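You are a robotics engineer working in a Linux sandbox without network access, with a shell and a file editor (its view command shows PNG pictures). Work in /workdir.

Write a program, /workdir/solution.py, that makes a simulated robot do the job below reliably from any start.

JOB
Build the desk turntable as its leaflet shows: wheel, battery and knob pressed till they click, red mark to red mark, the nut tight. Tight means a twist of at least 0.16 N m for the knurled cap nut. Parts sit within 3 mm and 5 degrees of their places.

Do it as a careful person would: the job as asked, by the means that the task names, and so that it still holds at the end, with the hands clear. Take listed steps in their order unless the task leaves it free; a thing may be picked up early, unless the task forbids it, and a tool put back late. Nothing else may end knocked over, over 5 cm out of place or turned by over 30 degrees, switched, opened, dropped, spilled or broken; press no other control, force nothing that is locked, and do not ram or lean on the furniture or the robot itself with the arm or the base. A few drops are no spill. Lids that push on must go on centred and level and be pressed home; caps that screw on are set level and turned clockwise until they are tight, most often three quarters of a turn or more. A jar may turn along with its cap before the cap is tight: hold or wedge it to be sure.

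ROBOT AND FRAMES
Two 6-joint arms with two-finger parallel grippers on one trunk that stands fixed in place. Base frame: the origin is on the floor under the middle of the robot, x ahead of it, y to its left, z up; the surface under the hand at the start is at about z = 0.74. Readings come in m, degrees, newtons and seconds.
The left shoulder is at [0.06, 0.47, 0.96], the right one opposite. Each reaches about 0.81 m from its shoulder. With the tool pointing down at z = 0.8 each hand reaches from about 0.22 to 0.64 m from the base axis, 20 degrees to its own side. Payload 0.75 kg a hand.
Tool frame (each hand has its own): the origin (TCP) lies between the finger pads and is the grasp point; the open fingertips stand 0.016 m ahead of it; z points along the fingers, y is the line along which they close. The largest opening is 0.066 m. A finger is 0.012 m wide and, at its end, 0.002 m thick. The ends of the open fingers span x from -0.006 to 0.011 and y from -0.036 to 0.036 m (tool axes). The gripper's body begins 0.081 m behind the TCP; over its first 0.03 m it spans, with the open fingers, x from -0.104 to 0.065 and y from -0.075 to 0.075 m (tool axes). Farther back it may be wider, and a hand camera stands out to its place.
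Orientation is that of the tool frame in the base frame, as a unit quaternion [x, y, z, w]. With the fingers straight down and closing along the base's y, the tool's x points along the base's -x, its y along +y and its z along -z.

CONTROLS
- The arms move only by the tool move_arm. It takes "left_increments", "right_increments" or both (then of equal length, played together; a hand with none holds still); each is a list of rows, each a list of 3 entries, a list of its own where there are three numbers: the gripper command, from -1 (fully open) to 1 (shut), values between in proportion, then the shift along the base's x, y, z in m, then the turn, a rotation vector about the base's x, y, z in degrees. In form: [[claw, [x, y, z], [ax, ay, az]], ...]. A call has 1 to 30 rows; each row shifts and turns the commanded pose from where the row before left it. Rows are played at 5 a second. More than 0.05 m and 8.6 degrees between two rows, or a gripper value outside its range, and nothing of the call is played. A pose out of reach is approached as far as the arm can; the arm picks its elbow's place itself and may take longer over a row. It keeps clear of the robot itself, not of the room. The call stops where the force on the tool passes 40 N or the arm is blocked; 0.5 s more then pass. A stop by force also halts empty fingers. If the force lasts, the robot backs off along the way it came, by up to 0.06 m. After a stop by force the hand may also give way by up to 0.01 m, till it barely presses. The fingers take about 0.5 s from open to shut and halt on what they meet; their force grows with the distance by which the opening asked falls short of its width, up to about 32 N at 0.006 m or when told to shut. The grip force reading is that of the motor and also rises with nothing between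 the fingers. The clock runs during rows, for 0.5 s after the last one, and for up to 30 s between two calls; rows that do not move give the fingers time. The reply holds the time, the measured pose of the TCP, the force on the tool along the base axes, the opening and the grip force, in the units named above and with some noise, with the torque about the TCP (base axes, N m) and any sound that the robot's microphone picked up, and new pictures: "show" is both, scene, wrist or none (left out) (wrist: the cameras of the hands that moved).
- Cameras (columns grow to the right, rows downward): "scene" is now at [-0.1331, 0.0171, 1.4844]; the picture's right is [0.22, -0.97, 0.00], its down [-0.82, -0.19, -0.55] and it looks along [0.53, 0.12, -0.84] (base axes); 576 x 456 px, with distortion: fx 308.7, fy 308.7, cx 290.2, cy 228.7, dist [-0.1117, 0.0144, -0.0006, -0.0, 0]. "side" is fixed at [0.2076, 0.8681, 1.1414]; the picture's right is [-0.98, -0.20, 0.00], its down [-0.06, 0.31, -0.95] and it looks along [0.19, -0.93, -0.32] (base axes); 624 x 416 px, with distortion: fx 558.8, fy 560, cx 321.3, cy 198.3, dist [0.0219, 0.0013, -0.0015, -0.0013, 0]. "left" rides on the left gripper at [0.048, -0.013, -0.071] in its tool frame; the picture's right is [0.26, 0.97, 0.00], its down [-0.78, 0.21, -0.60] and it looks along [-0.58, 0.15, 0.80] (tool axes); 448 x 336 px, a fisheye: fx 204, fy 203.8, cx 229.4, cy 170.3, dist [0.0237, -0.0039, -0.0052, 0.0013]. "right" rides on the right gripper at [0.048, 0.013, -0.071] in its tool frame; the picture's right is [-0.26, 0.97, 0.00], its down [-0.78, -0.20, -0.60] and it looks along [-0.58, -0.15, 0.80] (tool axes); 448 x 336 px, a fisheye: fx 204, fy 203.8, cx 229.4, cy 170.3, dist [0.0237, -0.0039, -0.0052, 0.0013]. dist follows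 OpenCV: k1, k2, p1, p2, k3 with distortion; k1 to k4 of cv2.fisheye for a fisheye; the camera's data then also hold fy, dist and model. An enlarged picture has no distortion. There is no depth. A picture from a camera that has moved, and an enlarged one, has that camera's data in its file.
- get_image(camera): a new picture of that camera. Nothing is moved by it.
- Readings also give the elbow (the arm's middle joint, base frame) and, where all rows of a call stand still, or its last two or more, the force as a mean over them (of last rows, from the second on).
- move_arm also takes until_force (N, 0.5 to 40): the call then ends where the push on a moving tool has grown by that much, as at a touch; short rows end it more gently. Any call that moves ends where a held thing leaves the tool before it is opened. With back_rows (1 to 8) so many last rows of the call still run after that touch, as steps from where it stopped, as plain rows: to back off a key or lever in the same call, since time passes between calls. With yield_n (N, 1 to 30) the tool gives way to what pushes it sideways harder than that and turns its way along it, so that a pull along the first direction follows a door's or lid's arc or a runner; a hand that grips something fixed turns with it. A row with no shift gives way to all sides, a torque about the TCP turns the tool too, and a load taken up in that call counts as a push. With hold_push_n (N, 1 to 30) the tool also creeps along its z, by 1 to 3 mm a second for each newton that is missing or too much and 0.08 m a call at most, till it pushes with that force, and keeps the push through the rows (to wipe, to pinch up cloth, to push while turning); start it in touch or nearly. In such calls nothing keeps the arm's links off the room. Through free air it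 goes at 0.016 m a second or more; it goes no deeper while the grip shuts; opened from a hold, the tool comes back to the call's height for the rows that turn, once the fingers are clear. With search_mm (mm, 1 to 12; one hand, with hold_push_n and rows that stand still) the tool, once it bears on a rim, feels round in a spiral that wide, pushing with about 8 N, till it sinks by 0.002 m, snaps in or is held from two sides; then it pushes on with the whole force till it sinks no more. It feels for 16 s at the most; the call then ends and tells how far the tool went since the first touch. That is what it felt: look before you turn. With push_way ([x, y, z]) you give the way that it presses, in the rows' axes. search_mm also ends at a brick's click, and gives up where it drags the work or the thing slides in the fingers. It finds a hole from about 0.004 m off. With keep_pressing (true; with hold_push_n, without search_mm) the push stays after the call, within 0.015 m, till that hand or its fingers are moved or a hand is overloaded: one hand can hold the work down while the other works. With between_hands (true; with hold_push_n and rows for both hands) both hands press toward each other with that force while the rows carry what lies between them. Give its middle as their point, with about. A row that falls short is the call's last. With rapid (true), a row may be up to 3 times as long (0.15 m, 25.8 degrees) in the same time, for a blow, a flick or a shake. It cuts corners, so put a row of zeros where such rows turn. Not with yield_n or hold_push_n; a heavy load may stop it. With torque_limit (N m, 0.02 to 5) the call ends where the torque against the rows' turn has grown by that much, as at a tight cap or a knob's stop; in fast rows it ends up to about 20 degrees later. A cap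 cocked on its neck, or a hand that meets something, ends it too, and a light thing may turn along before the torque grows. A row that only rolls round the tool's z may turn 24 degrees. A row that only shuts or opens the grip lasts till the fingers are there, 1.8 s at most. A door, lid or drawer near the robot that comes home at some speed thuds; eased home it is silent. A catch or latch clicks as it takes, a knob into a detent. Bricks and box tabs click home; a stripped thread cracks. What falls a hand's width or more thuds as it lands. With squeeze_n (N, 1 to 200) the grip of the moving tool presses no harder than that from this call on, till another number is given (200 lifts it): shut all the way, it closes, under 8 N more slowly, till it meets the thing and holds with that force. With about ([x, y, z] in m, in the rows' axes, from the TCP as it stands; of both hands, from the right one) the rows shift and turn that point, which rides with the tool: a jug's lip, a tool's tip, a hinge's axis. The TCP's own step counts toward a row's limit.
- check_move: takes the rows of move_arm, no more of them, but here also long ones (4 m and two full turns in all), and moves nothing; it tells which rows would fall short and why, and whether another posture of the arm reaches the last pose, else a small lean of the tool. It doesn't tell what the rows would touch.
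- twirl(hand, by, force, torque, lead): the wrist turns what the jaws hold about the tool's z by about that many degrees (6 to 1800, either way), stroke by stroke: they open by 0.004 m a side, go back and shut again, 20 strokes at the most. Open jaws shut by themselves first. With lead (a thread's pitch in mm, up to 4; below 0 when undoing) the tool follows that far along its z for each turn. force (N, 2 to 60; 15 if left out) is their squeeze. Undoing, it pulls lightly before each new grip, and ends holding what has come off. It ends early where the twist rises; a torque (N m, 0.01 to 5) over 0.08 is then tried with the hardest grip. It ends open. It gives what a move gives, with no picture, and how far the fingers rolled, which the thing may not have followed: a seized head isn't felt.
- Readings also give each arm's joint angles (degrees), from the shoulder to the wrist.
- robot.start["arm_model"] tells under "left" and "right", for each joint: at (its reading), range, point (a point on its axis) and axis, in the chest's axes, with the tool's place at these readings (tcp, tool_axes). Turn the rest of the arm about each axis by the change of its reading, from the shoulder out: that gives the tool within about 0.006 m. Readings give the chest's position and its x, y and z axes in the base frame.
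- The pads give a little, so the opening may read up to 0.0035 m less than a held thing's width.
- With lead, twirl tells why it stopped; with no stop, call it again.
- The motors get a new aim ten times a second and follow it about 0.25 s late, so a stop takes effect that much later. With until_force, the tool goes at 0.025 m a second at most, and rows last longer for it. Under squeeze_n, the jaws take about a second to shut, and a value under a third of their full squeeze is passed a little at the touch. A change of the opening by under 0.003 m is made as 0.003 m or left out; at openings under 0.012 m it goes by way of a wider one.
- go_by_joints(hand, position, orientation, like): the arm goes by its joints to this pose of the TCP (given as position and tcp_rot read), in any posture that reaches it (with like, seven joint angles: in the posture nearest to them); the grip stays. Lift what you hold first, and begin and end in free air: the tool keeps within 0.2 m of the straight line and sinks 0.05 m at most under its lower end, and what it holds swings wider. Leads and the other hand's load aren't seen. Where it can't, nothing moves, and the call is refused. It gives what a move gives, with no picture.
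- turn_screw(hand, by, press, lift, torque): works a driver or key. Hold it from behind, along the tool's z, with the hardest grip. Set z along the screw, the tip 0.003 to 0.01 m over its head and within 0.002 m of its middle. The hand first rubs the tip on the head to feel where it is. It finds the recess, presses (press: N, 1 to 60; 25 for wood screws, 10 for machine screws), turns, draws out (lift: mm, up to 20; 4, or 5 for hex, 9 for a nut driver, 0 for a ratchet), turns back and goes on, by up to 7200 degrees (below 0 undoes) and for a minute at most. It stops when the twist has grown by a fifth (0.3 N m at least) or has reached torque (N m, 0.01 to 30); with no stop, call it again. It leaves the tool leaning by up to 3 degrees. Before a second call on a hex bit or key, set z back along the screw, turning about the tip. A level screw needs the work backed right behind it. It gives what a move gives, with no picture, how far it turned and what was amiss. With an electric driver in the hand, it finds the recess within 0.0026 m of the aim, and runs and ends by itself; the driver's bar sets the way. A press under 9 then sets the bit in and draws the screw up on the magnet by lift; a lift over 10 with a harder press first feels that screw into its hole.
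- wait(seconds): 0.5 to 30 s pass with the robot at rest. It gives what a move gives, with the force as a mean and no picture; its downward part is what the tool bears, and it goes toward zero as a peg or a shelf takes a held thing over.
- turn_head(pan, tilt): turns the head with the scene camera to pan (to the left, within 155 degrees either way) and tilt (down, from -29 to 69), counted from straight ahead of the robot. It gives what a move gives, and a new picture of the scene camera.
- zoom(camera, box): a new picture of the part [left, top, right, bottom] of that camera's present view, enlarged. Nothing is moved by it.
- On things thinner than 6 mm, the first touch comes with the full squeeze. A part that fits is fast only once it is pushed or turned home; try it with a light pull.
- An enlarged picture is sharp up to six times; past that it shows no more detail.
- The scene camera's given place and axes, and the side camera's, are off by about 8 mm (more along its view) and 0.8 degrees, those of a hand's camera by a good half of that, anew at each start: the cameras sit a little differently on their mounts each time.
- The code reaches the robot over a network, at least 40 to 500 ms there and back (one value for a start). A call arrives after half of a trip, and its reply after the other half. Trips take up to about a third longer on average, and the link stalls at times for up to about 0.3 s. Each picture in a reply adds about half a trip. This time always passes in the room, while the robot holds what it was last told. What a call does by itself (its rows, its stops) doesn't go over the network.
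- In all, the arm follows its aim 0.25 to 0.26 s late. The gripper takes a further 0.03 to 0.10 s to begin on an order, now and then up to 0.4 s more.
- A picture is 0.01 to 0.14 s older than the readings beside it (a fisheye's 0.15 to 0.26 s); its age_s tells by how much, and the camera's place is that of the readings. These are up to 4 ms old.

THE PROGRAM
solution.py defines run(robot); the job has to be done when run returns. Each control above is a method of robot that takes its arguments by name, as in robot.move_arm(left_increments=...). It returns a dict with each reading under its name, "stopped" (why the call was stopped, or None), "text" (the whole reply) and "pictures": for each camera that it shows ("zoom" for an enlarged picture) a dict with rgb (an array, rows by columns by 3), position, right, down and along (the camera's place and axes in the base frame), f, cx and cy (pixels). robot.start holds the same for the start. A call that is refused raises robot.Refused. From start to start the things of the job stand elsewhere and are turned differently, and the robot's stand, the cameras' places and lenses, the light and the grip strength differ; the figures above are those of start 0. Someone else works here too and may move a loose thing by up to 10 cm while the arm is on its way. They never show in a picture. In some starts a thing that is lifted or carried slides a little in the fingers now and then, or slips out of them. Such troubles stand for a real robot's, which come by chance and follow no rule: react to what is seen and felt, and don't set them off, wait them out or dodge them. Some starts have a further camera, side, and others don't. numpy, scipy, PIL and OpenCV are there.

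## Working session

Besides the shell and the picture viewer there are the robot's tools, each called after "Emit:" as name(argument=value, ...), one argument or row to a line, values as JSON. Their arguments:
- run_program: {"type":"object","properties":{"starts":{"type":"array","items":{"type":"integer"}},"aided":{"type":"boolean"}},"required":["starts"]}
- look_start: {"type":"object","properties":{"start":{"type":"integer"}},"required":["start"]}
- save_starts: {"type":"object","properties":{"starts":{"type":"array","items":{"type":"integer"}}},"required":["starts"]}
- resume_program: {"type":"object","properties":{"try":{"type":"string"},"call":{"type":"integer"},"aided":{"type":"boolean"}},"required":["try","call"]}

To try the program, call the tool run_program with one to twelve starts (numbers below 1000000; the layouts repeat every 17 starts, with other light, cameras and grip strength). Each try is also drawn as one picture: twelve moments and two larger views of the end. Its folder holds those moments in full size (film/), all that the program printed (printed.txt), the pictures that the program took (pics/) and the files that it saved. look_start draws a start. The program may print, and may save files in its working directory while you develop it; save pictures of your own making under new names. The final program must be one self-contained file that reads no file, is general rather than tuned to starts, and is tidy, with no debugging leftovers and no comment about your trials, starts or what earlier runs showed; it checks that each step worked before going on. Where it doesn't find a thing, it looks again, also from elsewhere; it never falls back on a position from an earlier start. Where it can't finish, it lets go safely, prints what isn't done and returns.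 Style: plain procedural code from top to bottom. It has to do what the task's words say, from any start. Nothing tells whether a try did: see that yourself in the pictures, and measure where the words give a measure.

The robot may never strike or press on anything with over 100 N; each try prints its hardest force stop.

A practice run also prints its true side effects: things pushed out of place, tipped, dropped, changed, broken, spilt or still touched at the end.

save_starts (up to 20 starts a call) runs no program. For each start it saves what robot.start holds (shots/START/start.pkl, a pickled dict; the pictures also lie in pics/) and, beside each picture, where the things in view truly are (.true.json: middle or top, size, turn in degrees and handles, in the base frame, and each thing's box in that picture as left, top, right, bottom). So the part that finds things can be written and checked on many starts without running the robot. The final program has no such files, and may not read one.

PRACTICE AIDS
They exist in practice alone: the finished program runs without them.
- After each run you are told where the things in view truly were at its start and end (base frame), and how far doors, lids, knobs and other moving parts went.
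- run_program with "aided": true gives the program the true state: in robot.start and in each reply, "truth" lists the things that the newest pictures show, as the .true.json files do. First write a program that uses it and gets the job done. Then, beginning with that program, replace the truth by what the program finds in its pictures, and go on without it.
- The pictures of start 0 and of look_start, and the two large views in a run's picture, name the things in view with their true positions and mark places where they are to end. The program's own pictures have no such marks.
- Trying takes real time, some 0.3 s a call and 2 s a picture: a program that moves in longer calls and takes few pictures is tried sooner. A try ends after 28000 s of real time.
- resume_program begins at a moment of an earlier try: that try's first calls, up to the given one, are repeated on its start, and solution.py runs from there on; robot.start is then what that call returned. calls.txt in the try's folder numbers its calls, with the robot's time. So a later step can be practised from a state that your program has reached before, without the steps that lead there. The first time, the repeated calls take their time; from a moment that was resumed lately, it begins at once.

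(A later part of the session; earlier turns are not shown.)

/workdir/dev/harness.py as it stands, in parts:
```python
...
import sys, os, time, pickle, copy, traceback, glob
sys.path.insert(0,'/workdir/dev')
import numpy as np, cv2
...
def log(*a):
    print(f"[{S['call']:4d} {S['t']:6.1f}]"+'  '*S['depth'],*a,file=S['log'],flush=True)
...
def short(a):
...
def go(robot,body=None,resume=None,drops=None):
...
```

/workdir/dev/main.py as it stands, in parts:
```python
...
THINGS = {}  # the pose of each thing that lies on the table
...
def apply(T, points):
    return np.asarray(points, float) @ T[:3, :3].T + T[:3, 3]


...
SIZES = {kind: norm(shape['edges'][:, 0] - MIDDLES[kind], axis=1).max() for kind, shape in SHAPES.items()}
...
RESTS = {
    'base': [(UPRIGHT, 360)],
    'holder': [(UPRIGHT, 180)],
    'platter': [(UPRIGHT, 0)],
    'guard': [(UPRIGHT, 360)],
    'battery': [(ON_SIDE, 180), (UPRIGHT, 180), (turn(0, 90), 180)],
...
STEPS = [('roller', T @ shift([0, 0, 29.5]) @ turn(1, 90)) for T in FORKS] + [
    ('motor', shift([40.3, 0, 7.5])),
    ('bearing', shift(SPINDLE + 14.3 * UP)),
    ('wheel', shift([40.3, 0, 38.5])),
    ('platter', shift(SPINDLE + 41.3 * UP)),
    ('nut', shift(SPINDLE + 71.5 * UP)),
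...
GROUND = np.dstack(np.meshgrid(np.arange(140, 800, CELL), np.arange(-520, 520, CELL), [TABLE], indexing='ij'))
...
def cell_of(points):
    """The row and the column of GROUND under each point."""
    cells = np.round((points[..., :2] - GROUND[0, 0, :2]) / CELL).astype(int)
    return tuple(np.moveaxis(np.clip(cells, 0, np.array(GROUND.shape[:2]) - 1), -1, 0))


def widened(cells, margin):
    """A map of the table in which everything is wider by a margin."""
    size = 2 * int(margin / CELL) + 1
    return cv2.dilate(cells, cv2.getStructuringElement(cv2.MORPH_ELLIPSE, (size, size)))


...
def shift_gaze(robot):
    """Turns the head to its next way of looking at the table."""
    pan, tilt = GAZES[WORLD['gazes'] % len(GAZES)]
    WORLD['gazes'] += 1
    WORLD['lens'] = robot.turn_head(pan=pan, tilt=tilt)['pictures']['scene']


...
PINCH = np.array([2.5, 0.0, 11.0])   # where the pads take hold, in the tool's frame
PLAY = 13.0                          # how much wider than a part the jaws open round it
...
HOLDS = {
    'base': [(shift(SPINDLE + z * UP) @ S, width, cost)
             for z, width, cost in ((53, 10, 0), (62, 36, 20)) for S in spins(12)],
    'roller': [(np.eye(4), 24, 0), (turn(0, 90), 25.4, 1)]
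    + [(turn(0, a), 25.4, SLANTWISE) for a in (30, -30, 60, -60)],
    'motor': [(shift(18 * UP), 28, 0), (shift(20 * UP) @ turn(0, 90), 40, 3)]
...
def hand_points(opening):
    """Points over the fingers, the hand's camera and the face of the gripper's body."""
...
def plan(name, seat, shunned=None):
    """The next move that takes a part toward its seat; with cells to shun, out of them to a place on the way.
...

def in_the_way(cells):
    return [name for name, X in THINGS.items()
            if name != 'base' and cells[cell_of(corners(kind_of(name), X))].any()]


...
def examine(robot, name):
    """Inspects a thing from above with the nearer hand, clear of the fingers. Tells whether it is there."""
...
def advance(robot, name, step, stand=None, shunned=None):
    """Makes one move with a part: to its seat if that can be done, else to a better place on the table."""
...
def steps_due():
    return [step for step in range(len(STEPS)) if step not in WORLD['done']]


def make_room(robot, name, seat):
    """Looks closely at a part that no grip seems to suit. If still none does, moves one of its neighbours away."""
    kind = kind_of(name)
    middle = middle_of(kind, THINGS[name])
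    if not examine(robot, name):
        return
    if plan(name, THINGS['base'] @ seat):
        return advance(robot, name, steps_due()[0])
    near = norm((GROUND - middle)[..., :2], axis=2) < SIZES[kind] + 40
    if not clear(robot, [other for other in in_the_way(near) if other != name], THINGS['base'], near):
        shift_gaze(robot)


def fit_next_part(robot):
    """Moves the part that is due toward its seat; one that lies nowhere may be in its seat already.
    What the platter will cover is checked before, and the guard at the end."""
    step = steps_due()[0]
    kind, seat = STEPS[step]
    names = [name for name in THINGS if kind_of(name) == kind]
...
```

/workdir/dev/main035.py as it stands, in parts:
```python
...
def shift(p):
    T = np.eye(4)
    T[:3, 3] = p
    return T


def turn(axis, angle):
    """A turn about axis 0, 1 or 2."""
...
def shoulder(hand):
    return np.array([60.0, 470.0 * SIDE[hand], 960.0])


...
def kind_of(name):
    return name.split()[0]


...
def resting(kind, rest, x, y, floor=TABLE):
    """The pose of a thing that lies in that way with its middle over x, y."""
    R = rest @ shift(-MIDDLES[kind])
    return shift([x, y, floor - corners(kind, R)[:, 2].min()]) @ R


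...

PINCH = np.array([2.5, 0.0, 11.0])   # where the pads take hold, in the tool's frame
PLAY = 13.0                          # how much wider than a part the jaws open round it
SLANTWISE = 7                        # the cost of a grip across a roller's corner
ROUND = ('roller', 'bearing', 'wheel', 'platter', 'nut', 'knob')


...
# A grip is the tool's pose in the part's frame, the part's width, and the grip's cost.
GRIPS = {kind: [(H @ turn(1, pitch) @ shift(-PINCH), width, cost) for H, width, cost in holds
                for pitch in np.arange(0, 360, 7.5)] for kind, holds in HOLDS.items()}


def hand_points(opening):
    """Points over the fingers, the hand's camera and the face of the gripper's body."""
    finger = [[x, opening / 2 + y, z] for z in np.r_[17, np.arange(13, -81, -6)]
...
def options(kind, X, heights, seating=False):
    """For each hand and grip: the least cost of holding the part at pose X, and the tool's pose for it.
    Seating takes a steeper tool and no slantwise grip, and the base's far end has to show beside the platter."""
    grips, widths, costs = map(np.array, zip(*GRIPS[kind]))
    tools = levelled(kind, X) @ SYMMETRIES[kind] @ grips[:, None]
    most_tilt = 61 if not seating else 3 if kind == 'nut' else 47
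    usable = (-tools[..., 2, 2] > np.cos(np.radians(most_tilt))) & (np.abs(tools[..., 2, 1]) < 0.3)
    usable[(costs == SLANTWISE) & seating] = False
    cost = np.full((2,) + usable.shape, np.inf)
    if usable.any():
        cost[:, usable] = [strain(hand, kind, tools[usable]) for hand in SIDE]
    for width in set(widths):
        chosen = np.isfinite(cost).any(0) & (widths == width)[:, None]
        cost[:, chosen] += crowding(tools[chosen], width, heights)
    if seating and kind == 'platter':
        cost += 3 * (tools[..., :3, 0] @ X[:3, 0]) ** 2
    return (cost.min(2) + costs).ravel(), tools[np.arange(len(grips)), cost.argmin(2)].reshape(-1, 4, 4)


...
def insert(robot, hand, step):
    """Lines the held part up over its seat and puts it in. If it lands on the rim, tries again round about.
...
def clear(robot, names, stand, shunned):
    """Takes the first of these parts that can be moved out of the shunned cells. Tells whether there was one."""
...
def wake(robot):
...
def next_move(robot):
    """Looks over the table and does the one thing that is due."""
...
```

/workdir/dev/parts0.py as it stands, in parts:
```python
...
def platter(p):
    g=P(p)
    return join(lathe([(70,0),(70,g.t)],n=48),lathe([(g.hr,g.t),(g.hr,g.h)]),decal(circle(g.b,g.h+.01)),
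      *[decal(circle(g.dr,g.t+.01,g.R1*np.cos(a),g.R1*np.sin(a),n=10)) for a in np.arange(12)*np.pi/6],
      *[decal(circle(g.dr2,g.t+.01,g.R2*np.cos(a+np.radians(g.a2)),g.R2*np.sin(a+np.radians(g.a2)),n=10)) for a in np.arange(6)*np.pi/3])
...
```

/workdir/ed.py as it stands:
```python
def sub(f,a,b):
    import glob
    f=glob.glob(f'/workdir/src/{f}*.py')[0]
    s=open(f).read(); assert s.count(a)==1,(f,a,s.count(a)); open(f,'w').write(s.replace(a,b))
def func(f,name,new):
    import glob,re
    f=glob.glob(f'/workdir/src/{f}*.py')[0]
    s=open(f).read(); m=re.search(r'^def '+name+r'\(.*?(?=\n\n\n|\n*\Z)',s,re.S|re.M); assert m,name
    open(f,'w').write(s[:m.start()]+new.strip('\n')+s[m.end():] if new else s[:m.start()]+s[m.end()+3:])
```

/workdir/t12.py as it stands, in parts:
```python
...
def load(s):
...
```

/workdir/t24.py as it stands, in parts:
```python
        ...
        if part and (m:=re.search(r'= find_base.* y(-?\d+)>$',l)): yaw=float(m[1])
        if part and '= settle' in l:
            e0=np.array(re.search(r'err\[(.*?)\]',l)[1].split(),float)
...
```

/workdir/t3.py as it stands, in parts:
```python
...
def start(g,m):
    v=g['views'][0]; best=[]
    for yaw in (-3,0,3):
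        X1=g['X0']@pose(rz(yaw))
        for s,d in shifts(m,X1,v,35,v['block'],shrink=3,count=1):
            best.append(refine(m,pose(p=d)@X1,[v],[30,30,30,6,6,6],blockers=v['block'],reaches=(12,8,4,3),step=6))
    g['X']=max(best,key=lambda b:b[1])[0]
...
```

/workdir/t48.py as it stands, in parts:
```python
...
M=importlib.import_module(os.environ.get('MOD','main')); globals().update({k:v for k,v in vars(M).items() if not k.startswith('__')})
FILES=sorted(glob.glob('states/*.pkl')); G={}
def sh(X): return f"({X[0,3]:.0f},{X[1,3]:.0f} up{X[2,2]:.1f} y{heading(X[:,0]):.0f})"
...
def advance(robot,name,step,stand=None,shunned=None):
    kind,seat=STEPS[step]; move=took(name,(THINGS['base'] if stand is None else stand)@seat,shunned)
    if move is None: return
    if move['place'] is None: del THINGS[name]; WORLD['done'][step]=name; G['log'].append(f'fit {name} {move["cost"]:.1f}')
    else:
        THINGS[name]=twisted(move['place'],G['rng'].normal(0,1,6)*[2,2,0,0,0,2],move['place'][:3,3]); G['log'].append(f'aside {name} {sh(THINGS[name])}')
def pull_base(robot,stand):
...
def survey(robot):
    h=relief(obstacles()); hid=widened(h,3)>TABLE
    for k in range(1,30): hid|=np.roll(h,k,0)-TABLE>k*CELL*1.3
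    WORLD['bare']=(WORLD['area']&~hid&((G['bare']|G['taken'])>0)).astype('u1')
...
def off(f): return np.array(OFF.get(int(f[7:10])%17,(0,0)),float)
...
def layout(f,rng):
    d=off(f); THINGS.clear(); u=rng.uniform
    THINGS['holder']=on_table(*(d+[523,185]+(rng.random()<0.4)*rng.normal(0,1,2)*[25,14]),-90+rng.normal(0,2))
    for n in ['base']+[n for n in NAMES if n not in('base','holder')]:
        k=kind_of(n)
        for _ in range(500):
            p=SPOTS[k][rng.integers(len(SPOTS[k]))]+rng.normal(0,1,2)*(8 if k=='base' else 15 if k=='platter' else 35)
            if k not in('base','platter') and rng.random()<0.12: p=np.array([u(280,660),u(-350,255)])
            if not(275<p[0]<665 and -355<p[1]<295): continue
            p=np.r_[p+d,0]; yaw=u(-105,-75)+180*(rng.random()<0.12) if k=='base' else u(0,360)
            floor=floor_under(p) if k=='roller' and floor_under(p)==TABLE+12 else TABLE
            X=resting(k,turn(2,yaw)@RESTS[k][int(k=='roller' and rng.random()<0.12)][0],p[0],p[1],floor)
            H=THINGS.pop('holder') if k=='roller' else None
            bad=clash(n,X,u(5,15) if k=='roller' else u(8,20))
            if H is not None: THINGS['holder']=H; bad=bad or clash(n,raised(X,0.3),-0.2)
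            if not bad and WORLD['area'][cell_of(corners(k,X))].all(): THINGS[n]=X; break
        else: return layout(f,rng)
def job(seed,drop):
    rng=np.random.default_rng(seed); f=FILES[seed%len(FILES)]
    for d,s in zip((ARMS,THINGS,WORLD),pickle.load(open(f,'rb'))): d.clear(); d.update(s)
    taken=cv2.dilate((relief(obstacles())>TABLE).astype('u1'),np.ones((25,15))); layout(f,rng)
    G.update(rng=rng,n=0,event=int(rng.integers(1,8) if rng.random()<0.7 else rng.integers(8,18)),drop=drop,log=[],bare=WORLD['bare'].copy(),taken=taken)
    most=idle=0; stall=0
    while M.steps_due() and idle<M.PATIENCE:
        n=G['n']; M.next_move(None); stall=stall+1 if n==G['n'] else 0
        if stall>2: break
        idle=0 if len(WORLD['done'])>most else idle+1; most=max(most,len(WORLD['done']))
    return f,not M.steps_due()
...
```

View /workdir/v/a.png

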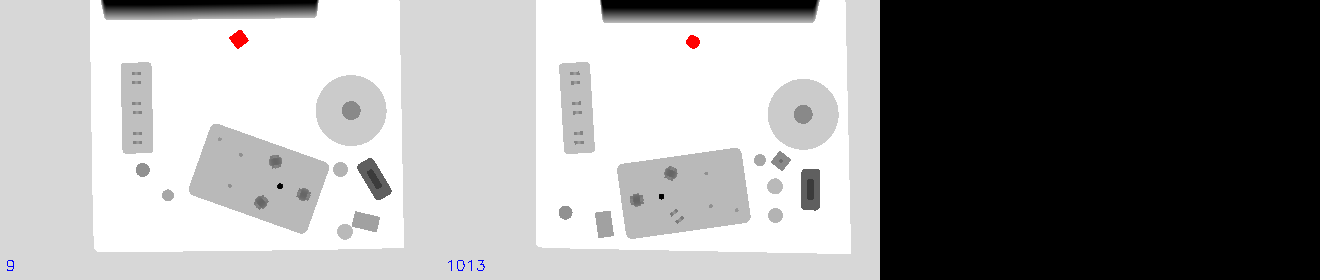

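```bash
cd /workdir; cat > t51.py <<'E'
"""reach by kind and yaw on a bare table"""
import t48; from t48 import *
for d,x in zip((ARMS,THINGS,WORLD),pickle.load(open(FILES[0],'rb'))): d.clear(); d.update(x)
for a in ARMS.values(): a['zero']=np.zeros(6)
h=[np.full(GROUND.shape[:2],TABLE,'f4')]*3
for kind in ('roller','motor','bearing','wheel','nut','knob','battery','guard','platter'):
    for r,(rest,per) in enumerate(RESTS[kind][:3 if kind=='roller' else 1]):
        out=[]
        for yaw in np.arange(0,min(per,180) or 1,15):
            lo,hi=500,800
            while hi-lo>3:
                d=(lo+hi)/2; p=shoulder('right')+d*np.array([np.cos(.63),np.sin(.63),0])
                c=options(kind,resting(kind,turn(2,yaw+36)@rest,p[0],p[1]),h)[0]
                lo,hi=(d,hi) if np.isfinite(c[len(c)//2:].min()) else (lo,d)
            out.append(int(lo))
        print(kind,r,out)
E
python3 t51.py; python3 - <<'E'
import pickle
s=pickle.load(open('/workdir/'+__import__('glob').glob('shots/*/start.pkl')[0],'rb'))
print([ (j['range']) for j in s['arm_model']['right']['joints']] if 'joints' in s['arm_model']['right'] else s['arm_model']['right'])
E
```

```text
roller 0 [729, 732, 729, 732, 734, 734, 729, 734, 734, 732, 729, 732]
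roller 1 [732, 732, 729, 729, 729, 732, 727, 725, 736, 732, 729, 734]
roller 2 [732]
motor 0 [736, 748, 748, 748, 748, 748]
bearing 0 [736]
wheel 0 [729]
nut 0 [732]
knob 0 [732]
battery 0 [725, 727, 708, 678, 708, 729, 727, 729, 710, 678, 710, 734]
guard 0 [753, 755, 732, 694, 729, 753, 753, 755, 732, 694, 729, 753]
platter 0 [692]
{'at': [55.15, 32.83, 0.0, 50.29, 0.0, 97.76, 55.09], 'range': [[-175.0, 175.0], [-104.0, 70.0], [0.0, 0.0], [2.0, 178.0], [-175.0, 175.0], [-105.0, 126.0], [-175.0, 175.0]], 'point': [[0.06, -0.47, -0.0481], [0.06, -0.47, 0.0], [0.06, -0.47, 0.0], [0.1815, -0.2955, 0.2198], [0.295, -0.1325, 0.2437], [0.3517, -0.051, 0.2557], [0.3508, -0.0524, 0.151]], 'axis': [[0.0, 0.0, 1.0], [-0.8206, 0.5714, 0.0], [0.0, 0.0, 0.0], [-0.8206, 0.5714, 0.0], [0.5673, 0.8147, 0.1197], [-0.8207, 0.5714, 0.0], [-0.0089, -0.0127, -0.9999]], 'slides': [False, False, False, False, False, False, False], 'tcp': [0.35, -0.0536, 0.056], 'tool_axes': [[-1.0, -0.0002, 0.0081], [-0.0003, 0.9999, -0.0127], [-0.0081, -0.0127, -0.9999]]}
```

```bash
cd /workdir; cat ed.py build.sh; python3 - <<'E'
from ed import *
func(9,'make_room','''def make_room(robot, name, seat):
    """Looks closely at a part that no grip seems to suit. If still none does, finds out which of the other parts
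    are in the hand's way, and moves one of them off."""
    if not examine(robot, name):
        return
    if plan(name, THINGS['base'] @ seat):
        return advance(robot, name, steps_due()[0])
    loose = sorted(set(THINGS) - {name, 'base', 'holder'}, key=lambda other: norm((THINGS[other] - THINGS[name])[:, 3]))
    for suspects in [[other] for other in loose] + [loose]:
        poses = {other: THINGS.pop(other) for other in suspects}
        move = plan(name, THINGS['base'] @ seat)
        THINGS.update(poses)
        if move:
            cells = under_hand(move)
            if clear(robot, [other for other in suspects if other in in_the_way(cells)], THINGS['base'], cells):
                return
    shift_gaze(robot)
''')
sub(6,'''def in_the_way(cells):''','''def under_hand(move):
    """The cells that the hand stands over at either end of a move."""
    cells = np.zeros(GROUND.shape[:2], 'u1')
    for tool in (move['pick'], move['put']):
        cells[cell_of(apply(tool, hand_points(move['width'] + PLAY)))] = 1
    return widened(cells, 14) > 0


def in_the_way(cells):''')
E
./build.sh; awk 'length>120' dev/main.py; ./simsum v/s2.txt
```

```text
def sub(f,a,b):
    import glob
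    f=glob.glob(f'/workdir/src/{f}*.py')[0]
    s=open(f).read(); assert s.count(a)==1,(f,a,s.count(a)); open(f,'w').write(s.replace(a,b))
def func(f,name,new):
    import glob,re
    f=glob.glob(f'/workdir/src/{f}*.py')[0]
    s=open(f).read(); m=re.search(r'^def '+name+r'\(.*?(?=\n\n\n|\n*\Z)',s,re.S|re.M); assert m,name
    open(f,'w').write(s[:m.start()]+new.strip('\n')+s[m.end():] if new else s[:m.start()]+s[m.end()+3:])
#!/bin/sh
cd /workdir; python3 -c "
import glob
open('dev/main.py','w').write('\n\n\n'.join(open(f).read().strip('\n') for f in sorted(glob.glob('src/[1-9]*.py')))+'\n')"
python3 -m py_compile dev/main.py
ok 9  moves 19.2222
```

```bash
cd /workdir; python3 - <<'E'
from ed import *
sub(6,'''PINCH = np.array([2.5, 0.0, 11.0])   # where the pads take hold, in the tool's frame
PLAY = 13.0                          # how much wider than a part the jaws open round it
SLANTWISE = 7                        # the cost of a grip across a roller's corner
''','''PINCH = np.array([2.5, 0.0, 11.0])   # where the pads take hold, in the tool's frame
TIPS = np.array([-3.0, 0.0, 18.0])   # where they do at the edge of the arm's reach, the tool leaning far out
PLAY = 13.0                          # how much wider than a part the jaws open round it
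SLANTWISE, STRETCHED = 7, 12         # the costs of a grip across a roller's corner, and of one with the tips
''')
sub(6,'''GRIPS = {kind: [(H @ turn(1, pitch) @ shift(-PINCH), width, cost) for H, width, cost in holds
                for pitch in np.arange(0, 360, 7.5)] for kind, holds in HOLDS.items()}
''','''GRIPS = {kind: [(H @ turn(1, pitch) @ shift(-PINCH), width, cost)
                for H, width, cost in holds for pitch in np.arange(0, 360, 7.5)]
         + [(H @ turn(1, pitch) @ shift(-TIPS), width, STRETCHED)
            for H, width, _ in holds for pitch in np.arange(3.75, 360, 7.5) if width > 10 and SIZES[kind] < 60]
         for kind, holds in HOLDS.items()}
''')
sub(6,'''    Seating takes a steeper tool and no slantwise grip, and the base's far end has to show beside the platter."""''','''    Seating takes a steeper tool and a firm grip, and the base's far end has to show beside the platter."""''')
sub(6,'''    usable[(costs == SLANTWISE) & seating] = False
''','''    usable[costs == STRETCHED] &= tools[costs == STRETCHED, :, 2, 0] < -0.74
    usable[(costs == SLANTWISE) & seating] = False
''')
E
./build.sh; python3 t51.py; python3 -c "
import sys; sys.path.insert(0,'dev'); import main as M; print(M.SIZES)"; ./simsum v/s2.txt
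```

```text
roller 0 [743, 741, 743, 741, 746, 741, 743, 741, 746, 743, 743, 741]
roller 1 [732, 741, 741, 743, 743, 734, 734, 727, 739, 732, 741, 741]
roller 2 [743]
motor 0 [746, 748, 748, 748, 748, 748]
bearing 0 [746]
wheel 0 [741]
nut 0 [743]
knob 0 [743]
battery 0 [739, 739, 715, 682, 717, 741, 743, 741, 717, 682, 720, 743]
guard 0 [757, 760, 736, 699, 734, 760, 757, 760, 736, 699, 734, 760]
platter 0 [692]
{'base': np.float64(146.91534552847384), 'holder': np.float64(94.71885695470306), 'roller': np.float64(13.058600725120645), 'motor': np.float64(26.832736022317487), 'bearing': np.float64(18.77089884513574), 'wheel': np.float64(16.023890079115727), 'platter': np.float64(71.68851816062245), 'nut': np.float64(16.16390568044828), 'guard': np.float64(49.703842018667814), 'knob': np.float64(14.89245348346718), 'battery': np.float64(30.359522805867684)}
ok 14  moves 19.1429
```

```bash
cd /workdir; python3 - <<'E'
s=open('t48.py').read()
s=s.replace("            if not(275<p[0]<665","            if n==G.get('far'): a=u(.62,.72); p=np.array([60,-470])+u(728,742)*np.array([np.cos(a),np.sin(a)])-d; p=np.clip(p,-355,664)\n            if not(275<p[0]<665")
s=s.replace("    taken=cv2.dilate(","    if os.environ.get('FAR'): G['far']=rng.choice(['motor','bearing','wheel','nut','knob','roller 1']); f=[f for f in FILES if not off(f).any()][seed%10]; WORLD.update(pickle.load(open(f,'rb'))[2]); THINGS.update(pickle.load(open(f,'rb'))[1])\n    taken=cv2.dilate(")
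s=s.replace("""G['log'].append(f'aside {name} {sh(THINGS[name])}')""","""G['log'].append(f'aside {name} {sh(THINGS[name])} {move["cost"]:.0f}')""")
open('t48.py','w').write(s)
E
FAR=1 timeout 560 python3 t48.py 5000 100 0 > v/s3.txt 2>&1; ./simsum v/s3.txt; grep -oE "(aside [a-z 0-9]+\([^)]*\)|fit [a-z]+( [0-9])?) [1-9][0-9](\.[0-9])?" v/s3.txt | head -20;  ./simsum v/s2.txt
```

```text
ok 26  moves 19.6154
aside wheel (411,-188 up1.0 y-0) 38
aside battery (558,-197 up0.0 y-89) 10
aside roller 2 (289,170 up0.7 y151) 19
fit motor 13.2
aside knob (430,-198 up1.0 y2) 34
aside bearing (493,-160 up1.0 y2) 34
fit motor 11.0
aside knob (379,197 up1.0 y1) 35
aside battery (331,201 up1.0 y92) 10
aside bearing (534,-145 up1.0 y0) 13
aside nut (464,-164 up1.0 y2) 14
aside knob (422,-240 up1.0 y3) 36
aside battery (425,-271 up0.0 y64) 11
aside wheel (304,-138 up1.0 y-3) 36
aside bearing (495,-127 up1.0 y-1) 35
aside motor (518,-137 up1.0 y27) 19
aside bearing (496,-132 up1.0 y1) 34
aside nut (384,164 up1.0 y0) 63
aside wheel (308,-210 up1.0 y-1) 13
fit roller 1 10.2
ok 47  moves 18.8936
```

```bash
cd /workdir; cat > solution.py <<'E'
import sys; sys.path.insert(0,'/workdir/dev')
import harness as H, main as M, numpy as np
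def body(robot):
    M.wake(robot); pulled=[]; pb=M.pull_base
    M.pull_base=lambda *a:(pb(*a),pulled.append(1))
    while not pulled: M.next_move(robot)
    way=M.waypoints; none=np.zeros(M.GROUND.shape[:2],bool)
    for name in ('wheel','nut','knob','bearing','roller 1','motor'):
        kind=M.kind_of(name); step=[k for k,_ in M.STEPS].index(kind)
        M.survey(robot)
        if name not in M.THINGS: continue
        for x in (636,632,628,624):
            M.waypoints=lambda *a,**k:[M.resting(kind,M.turn(2,yaw)@M.RESTS[kind][0][0],x,0) for yaw in (range(0,180,10) if kind in('roller','motor') else [0])]
            if M.plan(name,M.THINGS['base']@M.STEPS[step][1],none): break
        H.log('TEST out',name,x); M.advance(robot,name,step,M.THINGS['base'],none); M.waypoints=way
        for k in range(3):
            M.survey(robot)
            if name not in M.THINGS or M.THINGS[name][0,3]<600: break
            H.log('TEST back',name,H.short(M.THINGS[name])); M.advance(robot,name,step,M.THINGS['base'],none)
        H.log('TEST end',name,H.short(M.THINGS.get(name)))
def run(robot): H.go(robot,body)
E
```

```text
(no output)
```

Emit:
run_program(
  starts=[159,163,164],
  aided=true,
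)

```text
start 159: the program ran to its end; ended at 563 s after 339 calls; force stops 0; side effects: none; picture: runs/038_start159/film.png
truly, at the start (base frame, m): turntable base middle [0.537, 0.007, 0.781], turned -89.0 degrees; roller middle [0.456, 0.242, 0.751], turned 17.0 degrees; roller middle [0.382, 0.248, 0.752], turned 151.0 degrees; roller middle [0.302, 0.188, 0.752], turned -103.0 degrees; brass bearing middle [0.413, -0.01, 0.754], turned -4.0 degrees; stepper motor middle [0.361, -0.223, 0.76], turned 15.0 degrees; dotted platter middle [0.532, -0.262, 0.755], turned -38.0 degrees; wheel guard middle [0.345, -0.112, 0.768], turned 85.0 degrees; drive wheel middle [0.401, 0.122, 0.747], turned 141.0 degrees; knurled cap nut middle [0.339, 0.018, 0.748], turned -88.0 degrees; battery pack middle [0.368, -0.319, 0.751], turned 42.0 degrees; speed knob middle [0.424, 0.041, 0.75], turned -110.0 degrees; green plug middle [0.405, -0.429, 0.745], turned 0.0 degrees; white plug middle [0.346, -0.429, 0.746], turned 0.0 degrees; green plug middle [0.451, -0.429, 0.745], turned 0.0 degrees; white plug middle [0.3, -0.429, 0.746], turned 0.0 degrees
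truly, at the end (base frame, m): turntable base middle [0.369, -0.003, 0.781], turned -63.0 degrees; roller middle [0.456, 0.242, 0.751], turned 17.0 degrees; roller middle [0.382, 0.248, 0.752], turned 151.0 degrees; roller middle [0.651, 0.018, 0.752], turned -38.0 degrees; brass bearing middle [0.416, 0.189, 0.754], turned 123.0 degrees; stepper motor middle [0.329, 0.194, 0.754], turned -30.0 degrees; dotted platter middle [0.532, -0.262, 0.755], turned -38.0 degrees; wheel guard middle [0.299, -0.267, 0.768], turned 30.0 degrees; drive wheel middle [0.505, 0.031, 0.747], turned 166.0 degrees; knurled cap nut middle [0.662, -0.011, 0.748], turned 148.0 degrees; battery pack middle [0.368, -0.319, 0.751], turned 42.0 degrees; speed knob middle [0.434, -0.252, 0.75], turned -166.0 degrees; white plug middle [0.3, -0.429, 0.746], turned 0.0 degrees; white lead middle [0.323, -0.543, 0.743]; white plug middle [0.346, -0.429, 0.746], turned 0.0 degrees; green plug middle [0.405, -0.429, 0.745], turned 0.0 degrees
done 0 cpu 52 calls 339 t 562.5 real 866

start 163: the program ran to its end; ended at 627 s after 353 calls; force stops 0; side effects: none; picture: runs/038_start163/film.png
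truly, at the start (base frame, m): turntable base middle [0.556, -0.02, 0.781], turned -88.0 degrees; roller middle [0.369, 0.202, 0.752], turned 79.0 degrees; roller middle [0.431, 0.194, 0.752], turned 90.0 degrees; roller middle [0.346, 0.063, 0.752], turned 177.0 degrees; brass bearing middle [0.28, 0.19, 0.754], turned -93.0 degrees; stepper motor middle [0.535, 0.241, 0.76], turned -61.0 degrees; dotted platter middle [0.54, -0.269, 0.755], turned -141.0 degrees; wheel guard middle [0.353, -0.173, 0.768], turned 54.0 degrees; drive wheel middle [0.399, 0.128, 0.747], turned 134.0 degrees; knurled cap nut middle [0.411, -0.014, 0.748], turned -10.0 degrees; battery pack middle [0.394, -0.256, 0.751], turned -164.0 degrees; speed knob middle [0.444, -0.094, 0.75], turned 74.0 degrees; roller holder middle [0.535, 0.175, 0.756], turned -90.0 degrees; white plug middle [0.346, -0.429, 0.746], turned 0.0 degrees; white plug middle [0.3, -0.429, 0.746], turned 0.0 degrees; green plug middle [0.405, -0.429, 0.745], turned 0.0 degrees
truly, at the end (base frame, m): turntable base middle [0.346, -0.087, 0.781], turned -85.0 degrees; roller middle [0.567, -0.151, 0.752], turned 179.0 degrees; roller middle [0.431, 0.194, 0.752], turned 90.0 degrees; roller middle [0.333, 0.127, 0.752], turned 120.0 degrees; brass bearing middle [0.402, 0.108, 0.754], turned -88.0 degrees; stepper motor middle [0.485, -0.009, 0.76], turned 60.0 degrees; dotted platter middle [0.54, -0.269, 0.755], turned -141.0 degrees; wheel guard middle [0.323, -0.29, 0.768], turned -60.0 degrees; drive wheel middle [0.49, -0.152, 0.747], turned 115.0 degrees; knurled cap nut middle [0.427, -0.295, 0.748], turned 59.0 degrees; battery pack middle [0.394, -0.256, 0.751], turned -164.0 degrees; speed knob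 middle [0.479, -0.085, 0.75], turned -91.0 degrees; white plug middle [0.3, -0.429, 0.746], turned 0.0 degrees; white plug middle [0.346, -0.429, 0.746], turned 0.0 degrees; white lead middle [0.323, -0.543, 0.743]; green plug middle [0.405, -0.429, 0.745], turned 0.0 degrees
done 0 cpu 49 calls 353 t 626.5 real 949

start 164: the program ran to its end; ended at 604 s after 319 calls; force stops 0; side effects: none; picture: runs/038_start164/film.png
truly, at the start (base frame, m): turntable base middle [0.56, -0.001, 0.781], turned -83.0 degrees; roller middle [0.66, 0.229, 0.751], turned 49.0 degrees; roller middle [0.317, 0.052, 0.752], turned 121.0 degrees; roller middle [0.331, 0.254, 0.752], turned 121.0 degrees; brass bearing middle [0.371, 0.198, 0.754], turned -178.0 degrees; stepper motor middle [0.392, -0.026, 0.76], turned 177.0 degrees; dotted platter middle [0.556, -0.26, 0.755], turned -98.0 degrees; wheel guard middle [0.416, -0.32, 0.768], turned -51.0 degrees; drive wheel middle [0.35, 0.15, 0.747], turned -5.0 degrees; knurled cap nut middle [0.439, 0.015, 0.748], turned -173.0 degrees; battery pack middle [0.302, -0.339, 0.751], turned -138.0 degrees; speed knob middle [0.385, -0.223, 0.75], turned -57.0 degrees; roller holder middle [0.531, 0.195, 0.756], turned -98.0 degrees
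truly, at the end (base frame, m): turntable base middle [0.38, -0.005, 0.781], turned -59.0 degrees; roller middle [0.661, 0.042, 0.751], turned -23.0 degrees; roller middle [0.301, 0.196, 0.752], turned 120.0 degrees; roller middle [0.313, 0.244, 0.752], turned 120.0 degrees; brass bearing middle [0.353, 0.25, 0.753], turned -21.0 degrees; stepper motor middle [0.428, -0.206, 0.76], turned -60.0 degrees; dotted platter middle [0.556, -0.26, 0.755], turned -98.0 degrees; wheel guard middle [0.416, -0.32, 0.768], turned -51.0 degrees; drive wheel middle [0.336, -0.183, 0.747], turned 16.0 degrees; knurled cap nut middle [0.419, 0.217, 0.748], turned -135.0 degrees; battery pack middle [0.302, -0.339, 0.751], turned -138.0 degrees; speed knob middle [0.513, 0.039, 0.75], turned -32.0 degrees; white plug middle [0.3, -0.429, 0.746], turned 0.0 degrees; white lead middle [0.323, -0.544, 0.743]; white plug middle [0.346, -0.429, 0.746], turned 0.0 degrees; green plug middle [0.405, -0.429, 0.745], turned 0.0 degrees
done 0 cpu 49 calls 319 t 603.1 real 882
```

```bash
cd /workdir; for s in 159 163 164; do echo == $s; W=400 ./lg 038_start$s 0 999 'TEST|<<|pick ->|pick $' | sed -E 's/\{hand=([lr])[a-z]* width=[0-9.]+ pick=<([^ ]*) (t[0-9]*)[^>]*> put=[^>]*> place=[^>]*> cost=([0-9]*)[^}]*\}/\1 \2 \3 c\4/; s/\.[0-9]//g' | sed -n '/TEST/,$p' | cut -c1-90 | tr '\n' '|' | sed 's/|[0-9]* TEST out/\nOUT/g'; echo; done; ./simsum v/s2.txt
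```

```text
== 159
164 TEST out wheel 632|169 pick -> l 422,213,759 t48 c95 |179 TEST back wheel <632,0,740 t0 y72>|186 pick -> l 619,9,759 t48 c35 |196 TEST end wheel <504,32,740 t0 y12>
OUT nut 636|203 pick -> l 321,221,760 t48 c96 |213 TEST back nut <636,0,740 t0 y-95>|221 pick |226 TEST back nut <658,-10,740 t0 y-2>|226 pick |228 TEST back nut <658,-10,740 t0 y-2>|228 pick |228 TEST end nut <658,-10,740 t0 y-2>
OUT knob 632|237 pick |242 TEST end knob <430,-250,740 t0 y1>
OUT bearing 636|252 pick -> l 374,189,765 t49 c98 |262 TEST back bearing <636,0,740 t0 y-151>|269 pick -> l 625,12,764 t48 c38 |279 TEST end bearing <412,190,740 t0 y148>
OUT roller 1 636|287 pick -> l 305,203,761 t49 c99 |297 TEST back roller 1 <636,0,752 t90 y50>|297 pick |299 TEST back roller 1 <636,0,752 t90 y50>|299 pick |301 TEST back roller 1 <636,0,752 t90 y50>|301 pick |301 TEST end roller 1 <636,0,752 t90 y50>
OUT motor 632|309 pick -> r 366,-224,786 t53 c78 |321 TEST back motor <650,97,754 t90 y82>|329 pick -> l 636,104,763 t37 c14 |339 TEST end motor <338,211,754 t90 y-120>|
== 163
163 TEST out wheel 632|170 pick -> l 380,127,759 t48 c95 |180 TEST back wheel <632,0,740 t0 y-69>|187 pick -> r 620,-13,759 t48 c35 |197 TEST end wheel <486,-152,740 t0 y-27>
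OUT nut 632|206 pick |212 TEST end nut <425,-291,740 t0 y-0>
OUT knob 632|220 pick -> r 276,-242,761 t49 c98 |232 TEST back knob <626,2,740 t0 y-4>|238 pick -> l 615,12,761 t48 c34 |248 TEST end knob <480,-82,740 t0 y-47>
OUT bearing 636|256 pick -> r 284,176,763 t48 c95 |266 TEST back bearing <636,0,740 t0 y-63>|271 pick -> r 624,-12,764 t49 c35 |282 TEST end bearing <399,110,740 t0 y-4>
OUT roller 1 632|290 pick -> l 368,218,762 t48 c95 |301 TEST back roller 1 <625,-1,752 t89 y-36>|307 pick -> r 625,-9,759 t52 c13 |317 TEST end roller 1 <566,-150,752 t90 y-90>
OUT motor 636|326 pick -> l 533,250,787 t53 c77 |336 TEST back motor <636,0,740 t0 y90>|343 pick -> r 631,-8,785 t52 c18 |353 TEST end motor <484,-6,740 t0 y150>|
== 164
133 TEST out wheel 632|138 pick -> l 355,167,758 t49 c97 |148 TEST back wheel <632,0,740 t0 y57>|157 pick |162 TEST back wheel <642,13,740 t0 y2>|168 pick -> l 631,24,758 t48 c35 |178 TEST end wheel <338,-178,740 t0 y-14>
OUT nut 636|188 pick |193 TEST end nut <418,219,740 t0 y0>
OUT knob 636|200 pick -> r 377,-210,761 t49 c98 |211 TEST back knob <631,-2,740 t0 y-4>|219 pick -> l 619,6,760 t48 c36 |229 TEST end knob <512,40,740 t0 y-59>
OUT bearing 636|237 pick -> l 356,195,765 t49 c95 |239 << move_arm stopped in row 1 (left hand): the held thing the tool; |247 TEST end bearing <347,240,753 t89 y-161>
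OUT roller 1 624|255 pick -> l 657,235,760 t18 c78 |266 TEST back roller 1 <624,0,752 t90 y10>|272 pick -> l 618,5,759 t53 c24 |283 TEST end roller 1 <394,167,751 t42 y158>
OUT motor 636|292 pick -> r 446,-188,786 t52 c76 |303 TEST back motor <636,0,740 t0 y110>|309 pick -> r 627,-4,785 t51 c16 |319 TEST end motor <430,-202,740 t0 y-150>|
ok 90  moves 18.9333
```

```bash
cd /workdir; for s in 159 163 164; do grep -B4 -E "= set_jaws (left|right) 0 5" runs/038_start$s/log.txt | grep -E "settle|set_jaws (left|right) 0 5" | grep -B1 set_jaws | grep -v '^--' | paste - - | grep -E " t(4[6-9]|5[0-9])" | sed -E 's/ +/ /g; s/= settle//; s/= set_jaws [a-z]+ 0 5 -> True//; s/-> True//; s/F\[[^]]*\]//; s/\t\[[^]]*\]//' | cut -c1-150; done
```

```text
[ 168 255.6]  left <422.2,213.0,759.0 t48.9 y56>  err[-0.1 0.9 -0.7 0.1 0.1 -0.2]   w27.6
[ 185 286.8]  left <619.1,9.3,759.2 t48.3 y147>  err[-0.3 0.7 -0.2 -0.1 -0.2 0.2]   w27.1
[ 202 315.8]  left <321.0,221.2,760.4 t48.0 y-132>  err[-0.2 -0.9 -1. -0.3 0.2 -0.1]   w23.5
[ 218 346.1]  left <618.8,12.7,759.0 t48.2 y145>  err[-1.3 0.6 -1.8 -0. -0.1 0.1]   w0.0
[ 234 368.3]  right <422.9,-177.0,760.9 t49.2 y103>  err[ 0.2 1.2 -1.8 0.3 -0. 0.1]   w0.0
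[ 251 397.1]  left <374.8,189.0,765.4 t49.3 y8>  err[ 0. -0. 0.1 0. -0.2 -0. ]   w23.9
[ 268 428.3]  left <625.0,12.8,764.3 t48.6 y134>  err[ 0.4 -1.2 1.7 -0.3 -0.3 -0.2]   w24.6
[ 286 459.5]  left <305.1,203.8,761.7 t49.7 y76>  err[ 0.1 -0.9 1.2 -0.1 0. -0.1]   w22.3
[ 308 503.9]  right <366.1,-224.1,786.4 t53.0 y-30>  err[ 0.2 0.5 0.1 0. -0.1 0. ]   w3.9
[ 169 281.2]  left <380.8,127.3,759.8 t48.0 y-166>  err[-0.9 -0.3 -0.7 -0.1 -0. 0. ]   w26.4
[ 186 315.6]  right <620.0,-13.8,759.7 t48.2 y-144>  err[ 1. -0.5 1.6 -0. -0.3 -0.2]   w27.1
[ 203 347.9]  right <449.9,-331.4,761.3 t48.5 y-73>  err[-1. -0.1 -0.4 -0.2 -0.1 -0.1]   w0.0
[ 219 374.1]  right <276.2,-242.2,761.0 t49.3 y96>  err[-0.7 -0.3 0.7 0.3 -0.1 0.1]   w20.4
[ 237 409.5]  left <615.9,12.9,761.6 t48.5 y146>  err[-0.7 -0. 0.6 0.4 0.2 -0.2]   w19.9
[ 255 442.3]  right <284.4,176.0,763.0 t48.8 y-79>  err[-1.1 -0.6 -1.7 -0.1 0.2 -0.1]   w24.5
[ 270 472.1]  right <624.0,-12.4,764.7 t49.1 y-138>  err[-1.2 -1.2 -2.3 -0.3 0.2 -0.2]   w22.1
[ 289 505.8]  left <368.7,218.2,762.2 t48.8 y79>  err[ 0.7 -0.4 1.3 0.1 -0.1 -0. ]   w22.6
[ 306 542.5]  right <625.1,-9.5,759.7 t52.5 y-130>  err[-0.5 0.2 -1.8 0.1 0.3 -0.1]   w25.0
[ 325 575.0]  left <533.1,250.8,787.8 t53.1 y74>  err[ 0.4 0.6 0.1 -0.1 -0. -0.1]   w4.1
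[ 342 608.0]  right <631.5,-8.5,785.6 t52.9 y-135>  err[ 0.4 0.7 2. 0. -0.1 0.2]   w3.8
[ 137 245.4]  left <355.4,167.6,758.9 t49.3 y75>  err[-0.4 0.9 -1.1 0.4 0.1 0.1]   w28.1
[ 154 280.1]  right <617.0,-11.4,758.7 t47.8 y-139>  err[-0.1 1. 2.2 0.3 -0.3 0.2]   w0.0
[ 167 305.3]  left <631.5,24.0,758.9 t48.2 y137>  err[-1. 0.3 -2.1 0.3 0.1 -0.3]   w27.5
[ 185 339.2]  left <418.2,256.9,760.3 t48.5 y87>  err[ 1.4 0.5 -0.6 0.3 0.1 0.3]   w0.0
[ 199 364.1]  right <377.0,-210.5,761.0 t49.1 y134>  err[-0.4 -0. -0.5 0.3 -0.1 0.1]   w20.6
[ 218 403.8]  left <619.0,6.3,760.5 t48.8 y146>  err[-0.7 -0.6 -2.4 0.1 0. -0.3]   w18.3
[ 236 437.8]  left <356.1,195.7,765.0 t49.3 y-149>  err[-0.6 0.7 -0.8 -0. 0.1 0.1]   w21.2
[ 271 509.3]  left <618.0,5.4,759.5 t53.2 y130>  err[-1.7 -0.2 -2.2 0.2 0.6 0.1]   w23.5
[ 291 546.0]  right <446.4,-188.4,786.2 t52.8 y143>  err[-0.9 -0.1 -0.7 0.3 0.3 0. ]   w3.8
[ 308 581.3]  right <627.6,-4.6,785.6 t51.9 y-138>  err[ 0.4 1.1 0.1 0. 0.2 -0.3]   w3.8
```

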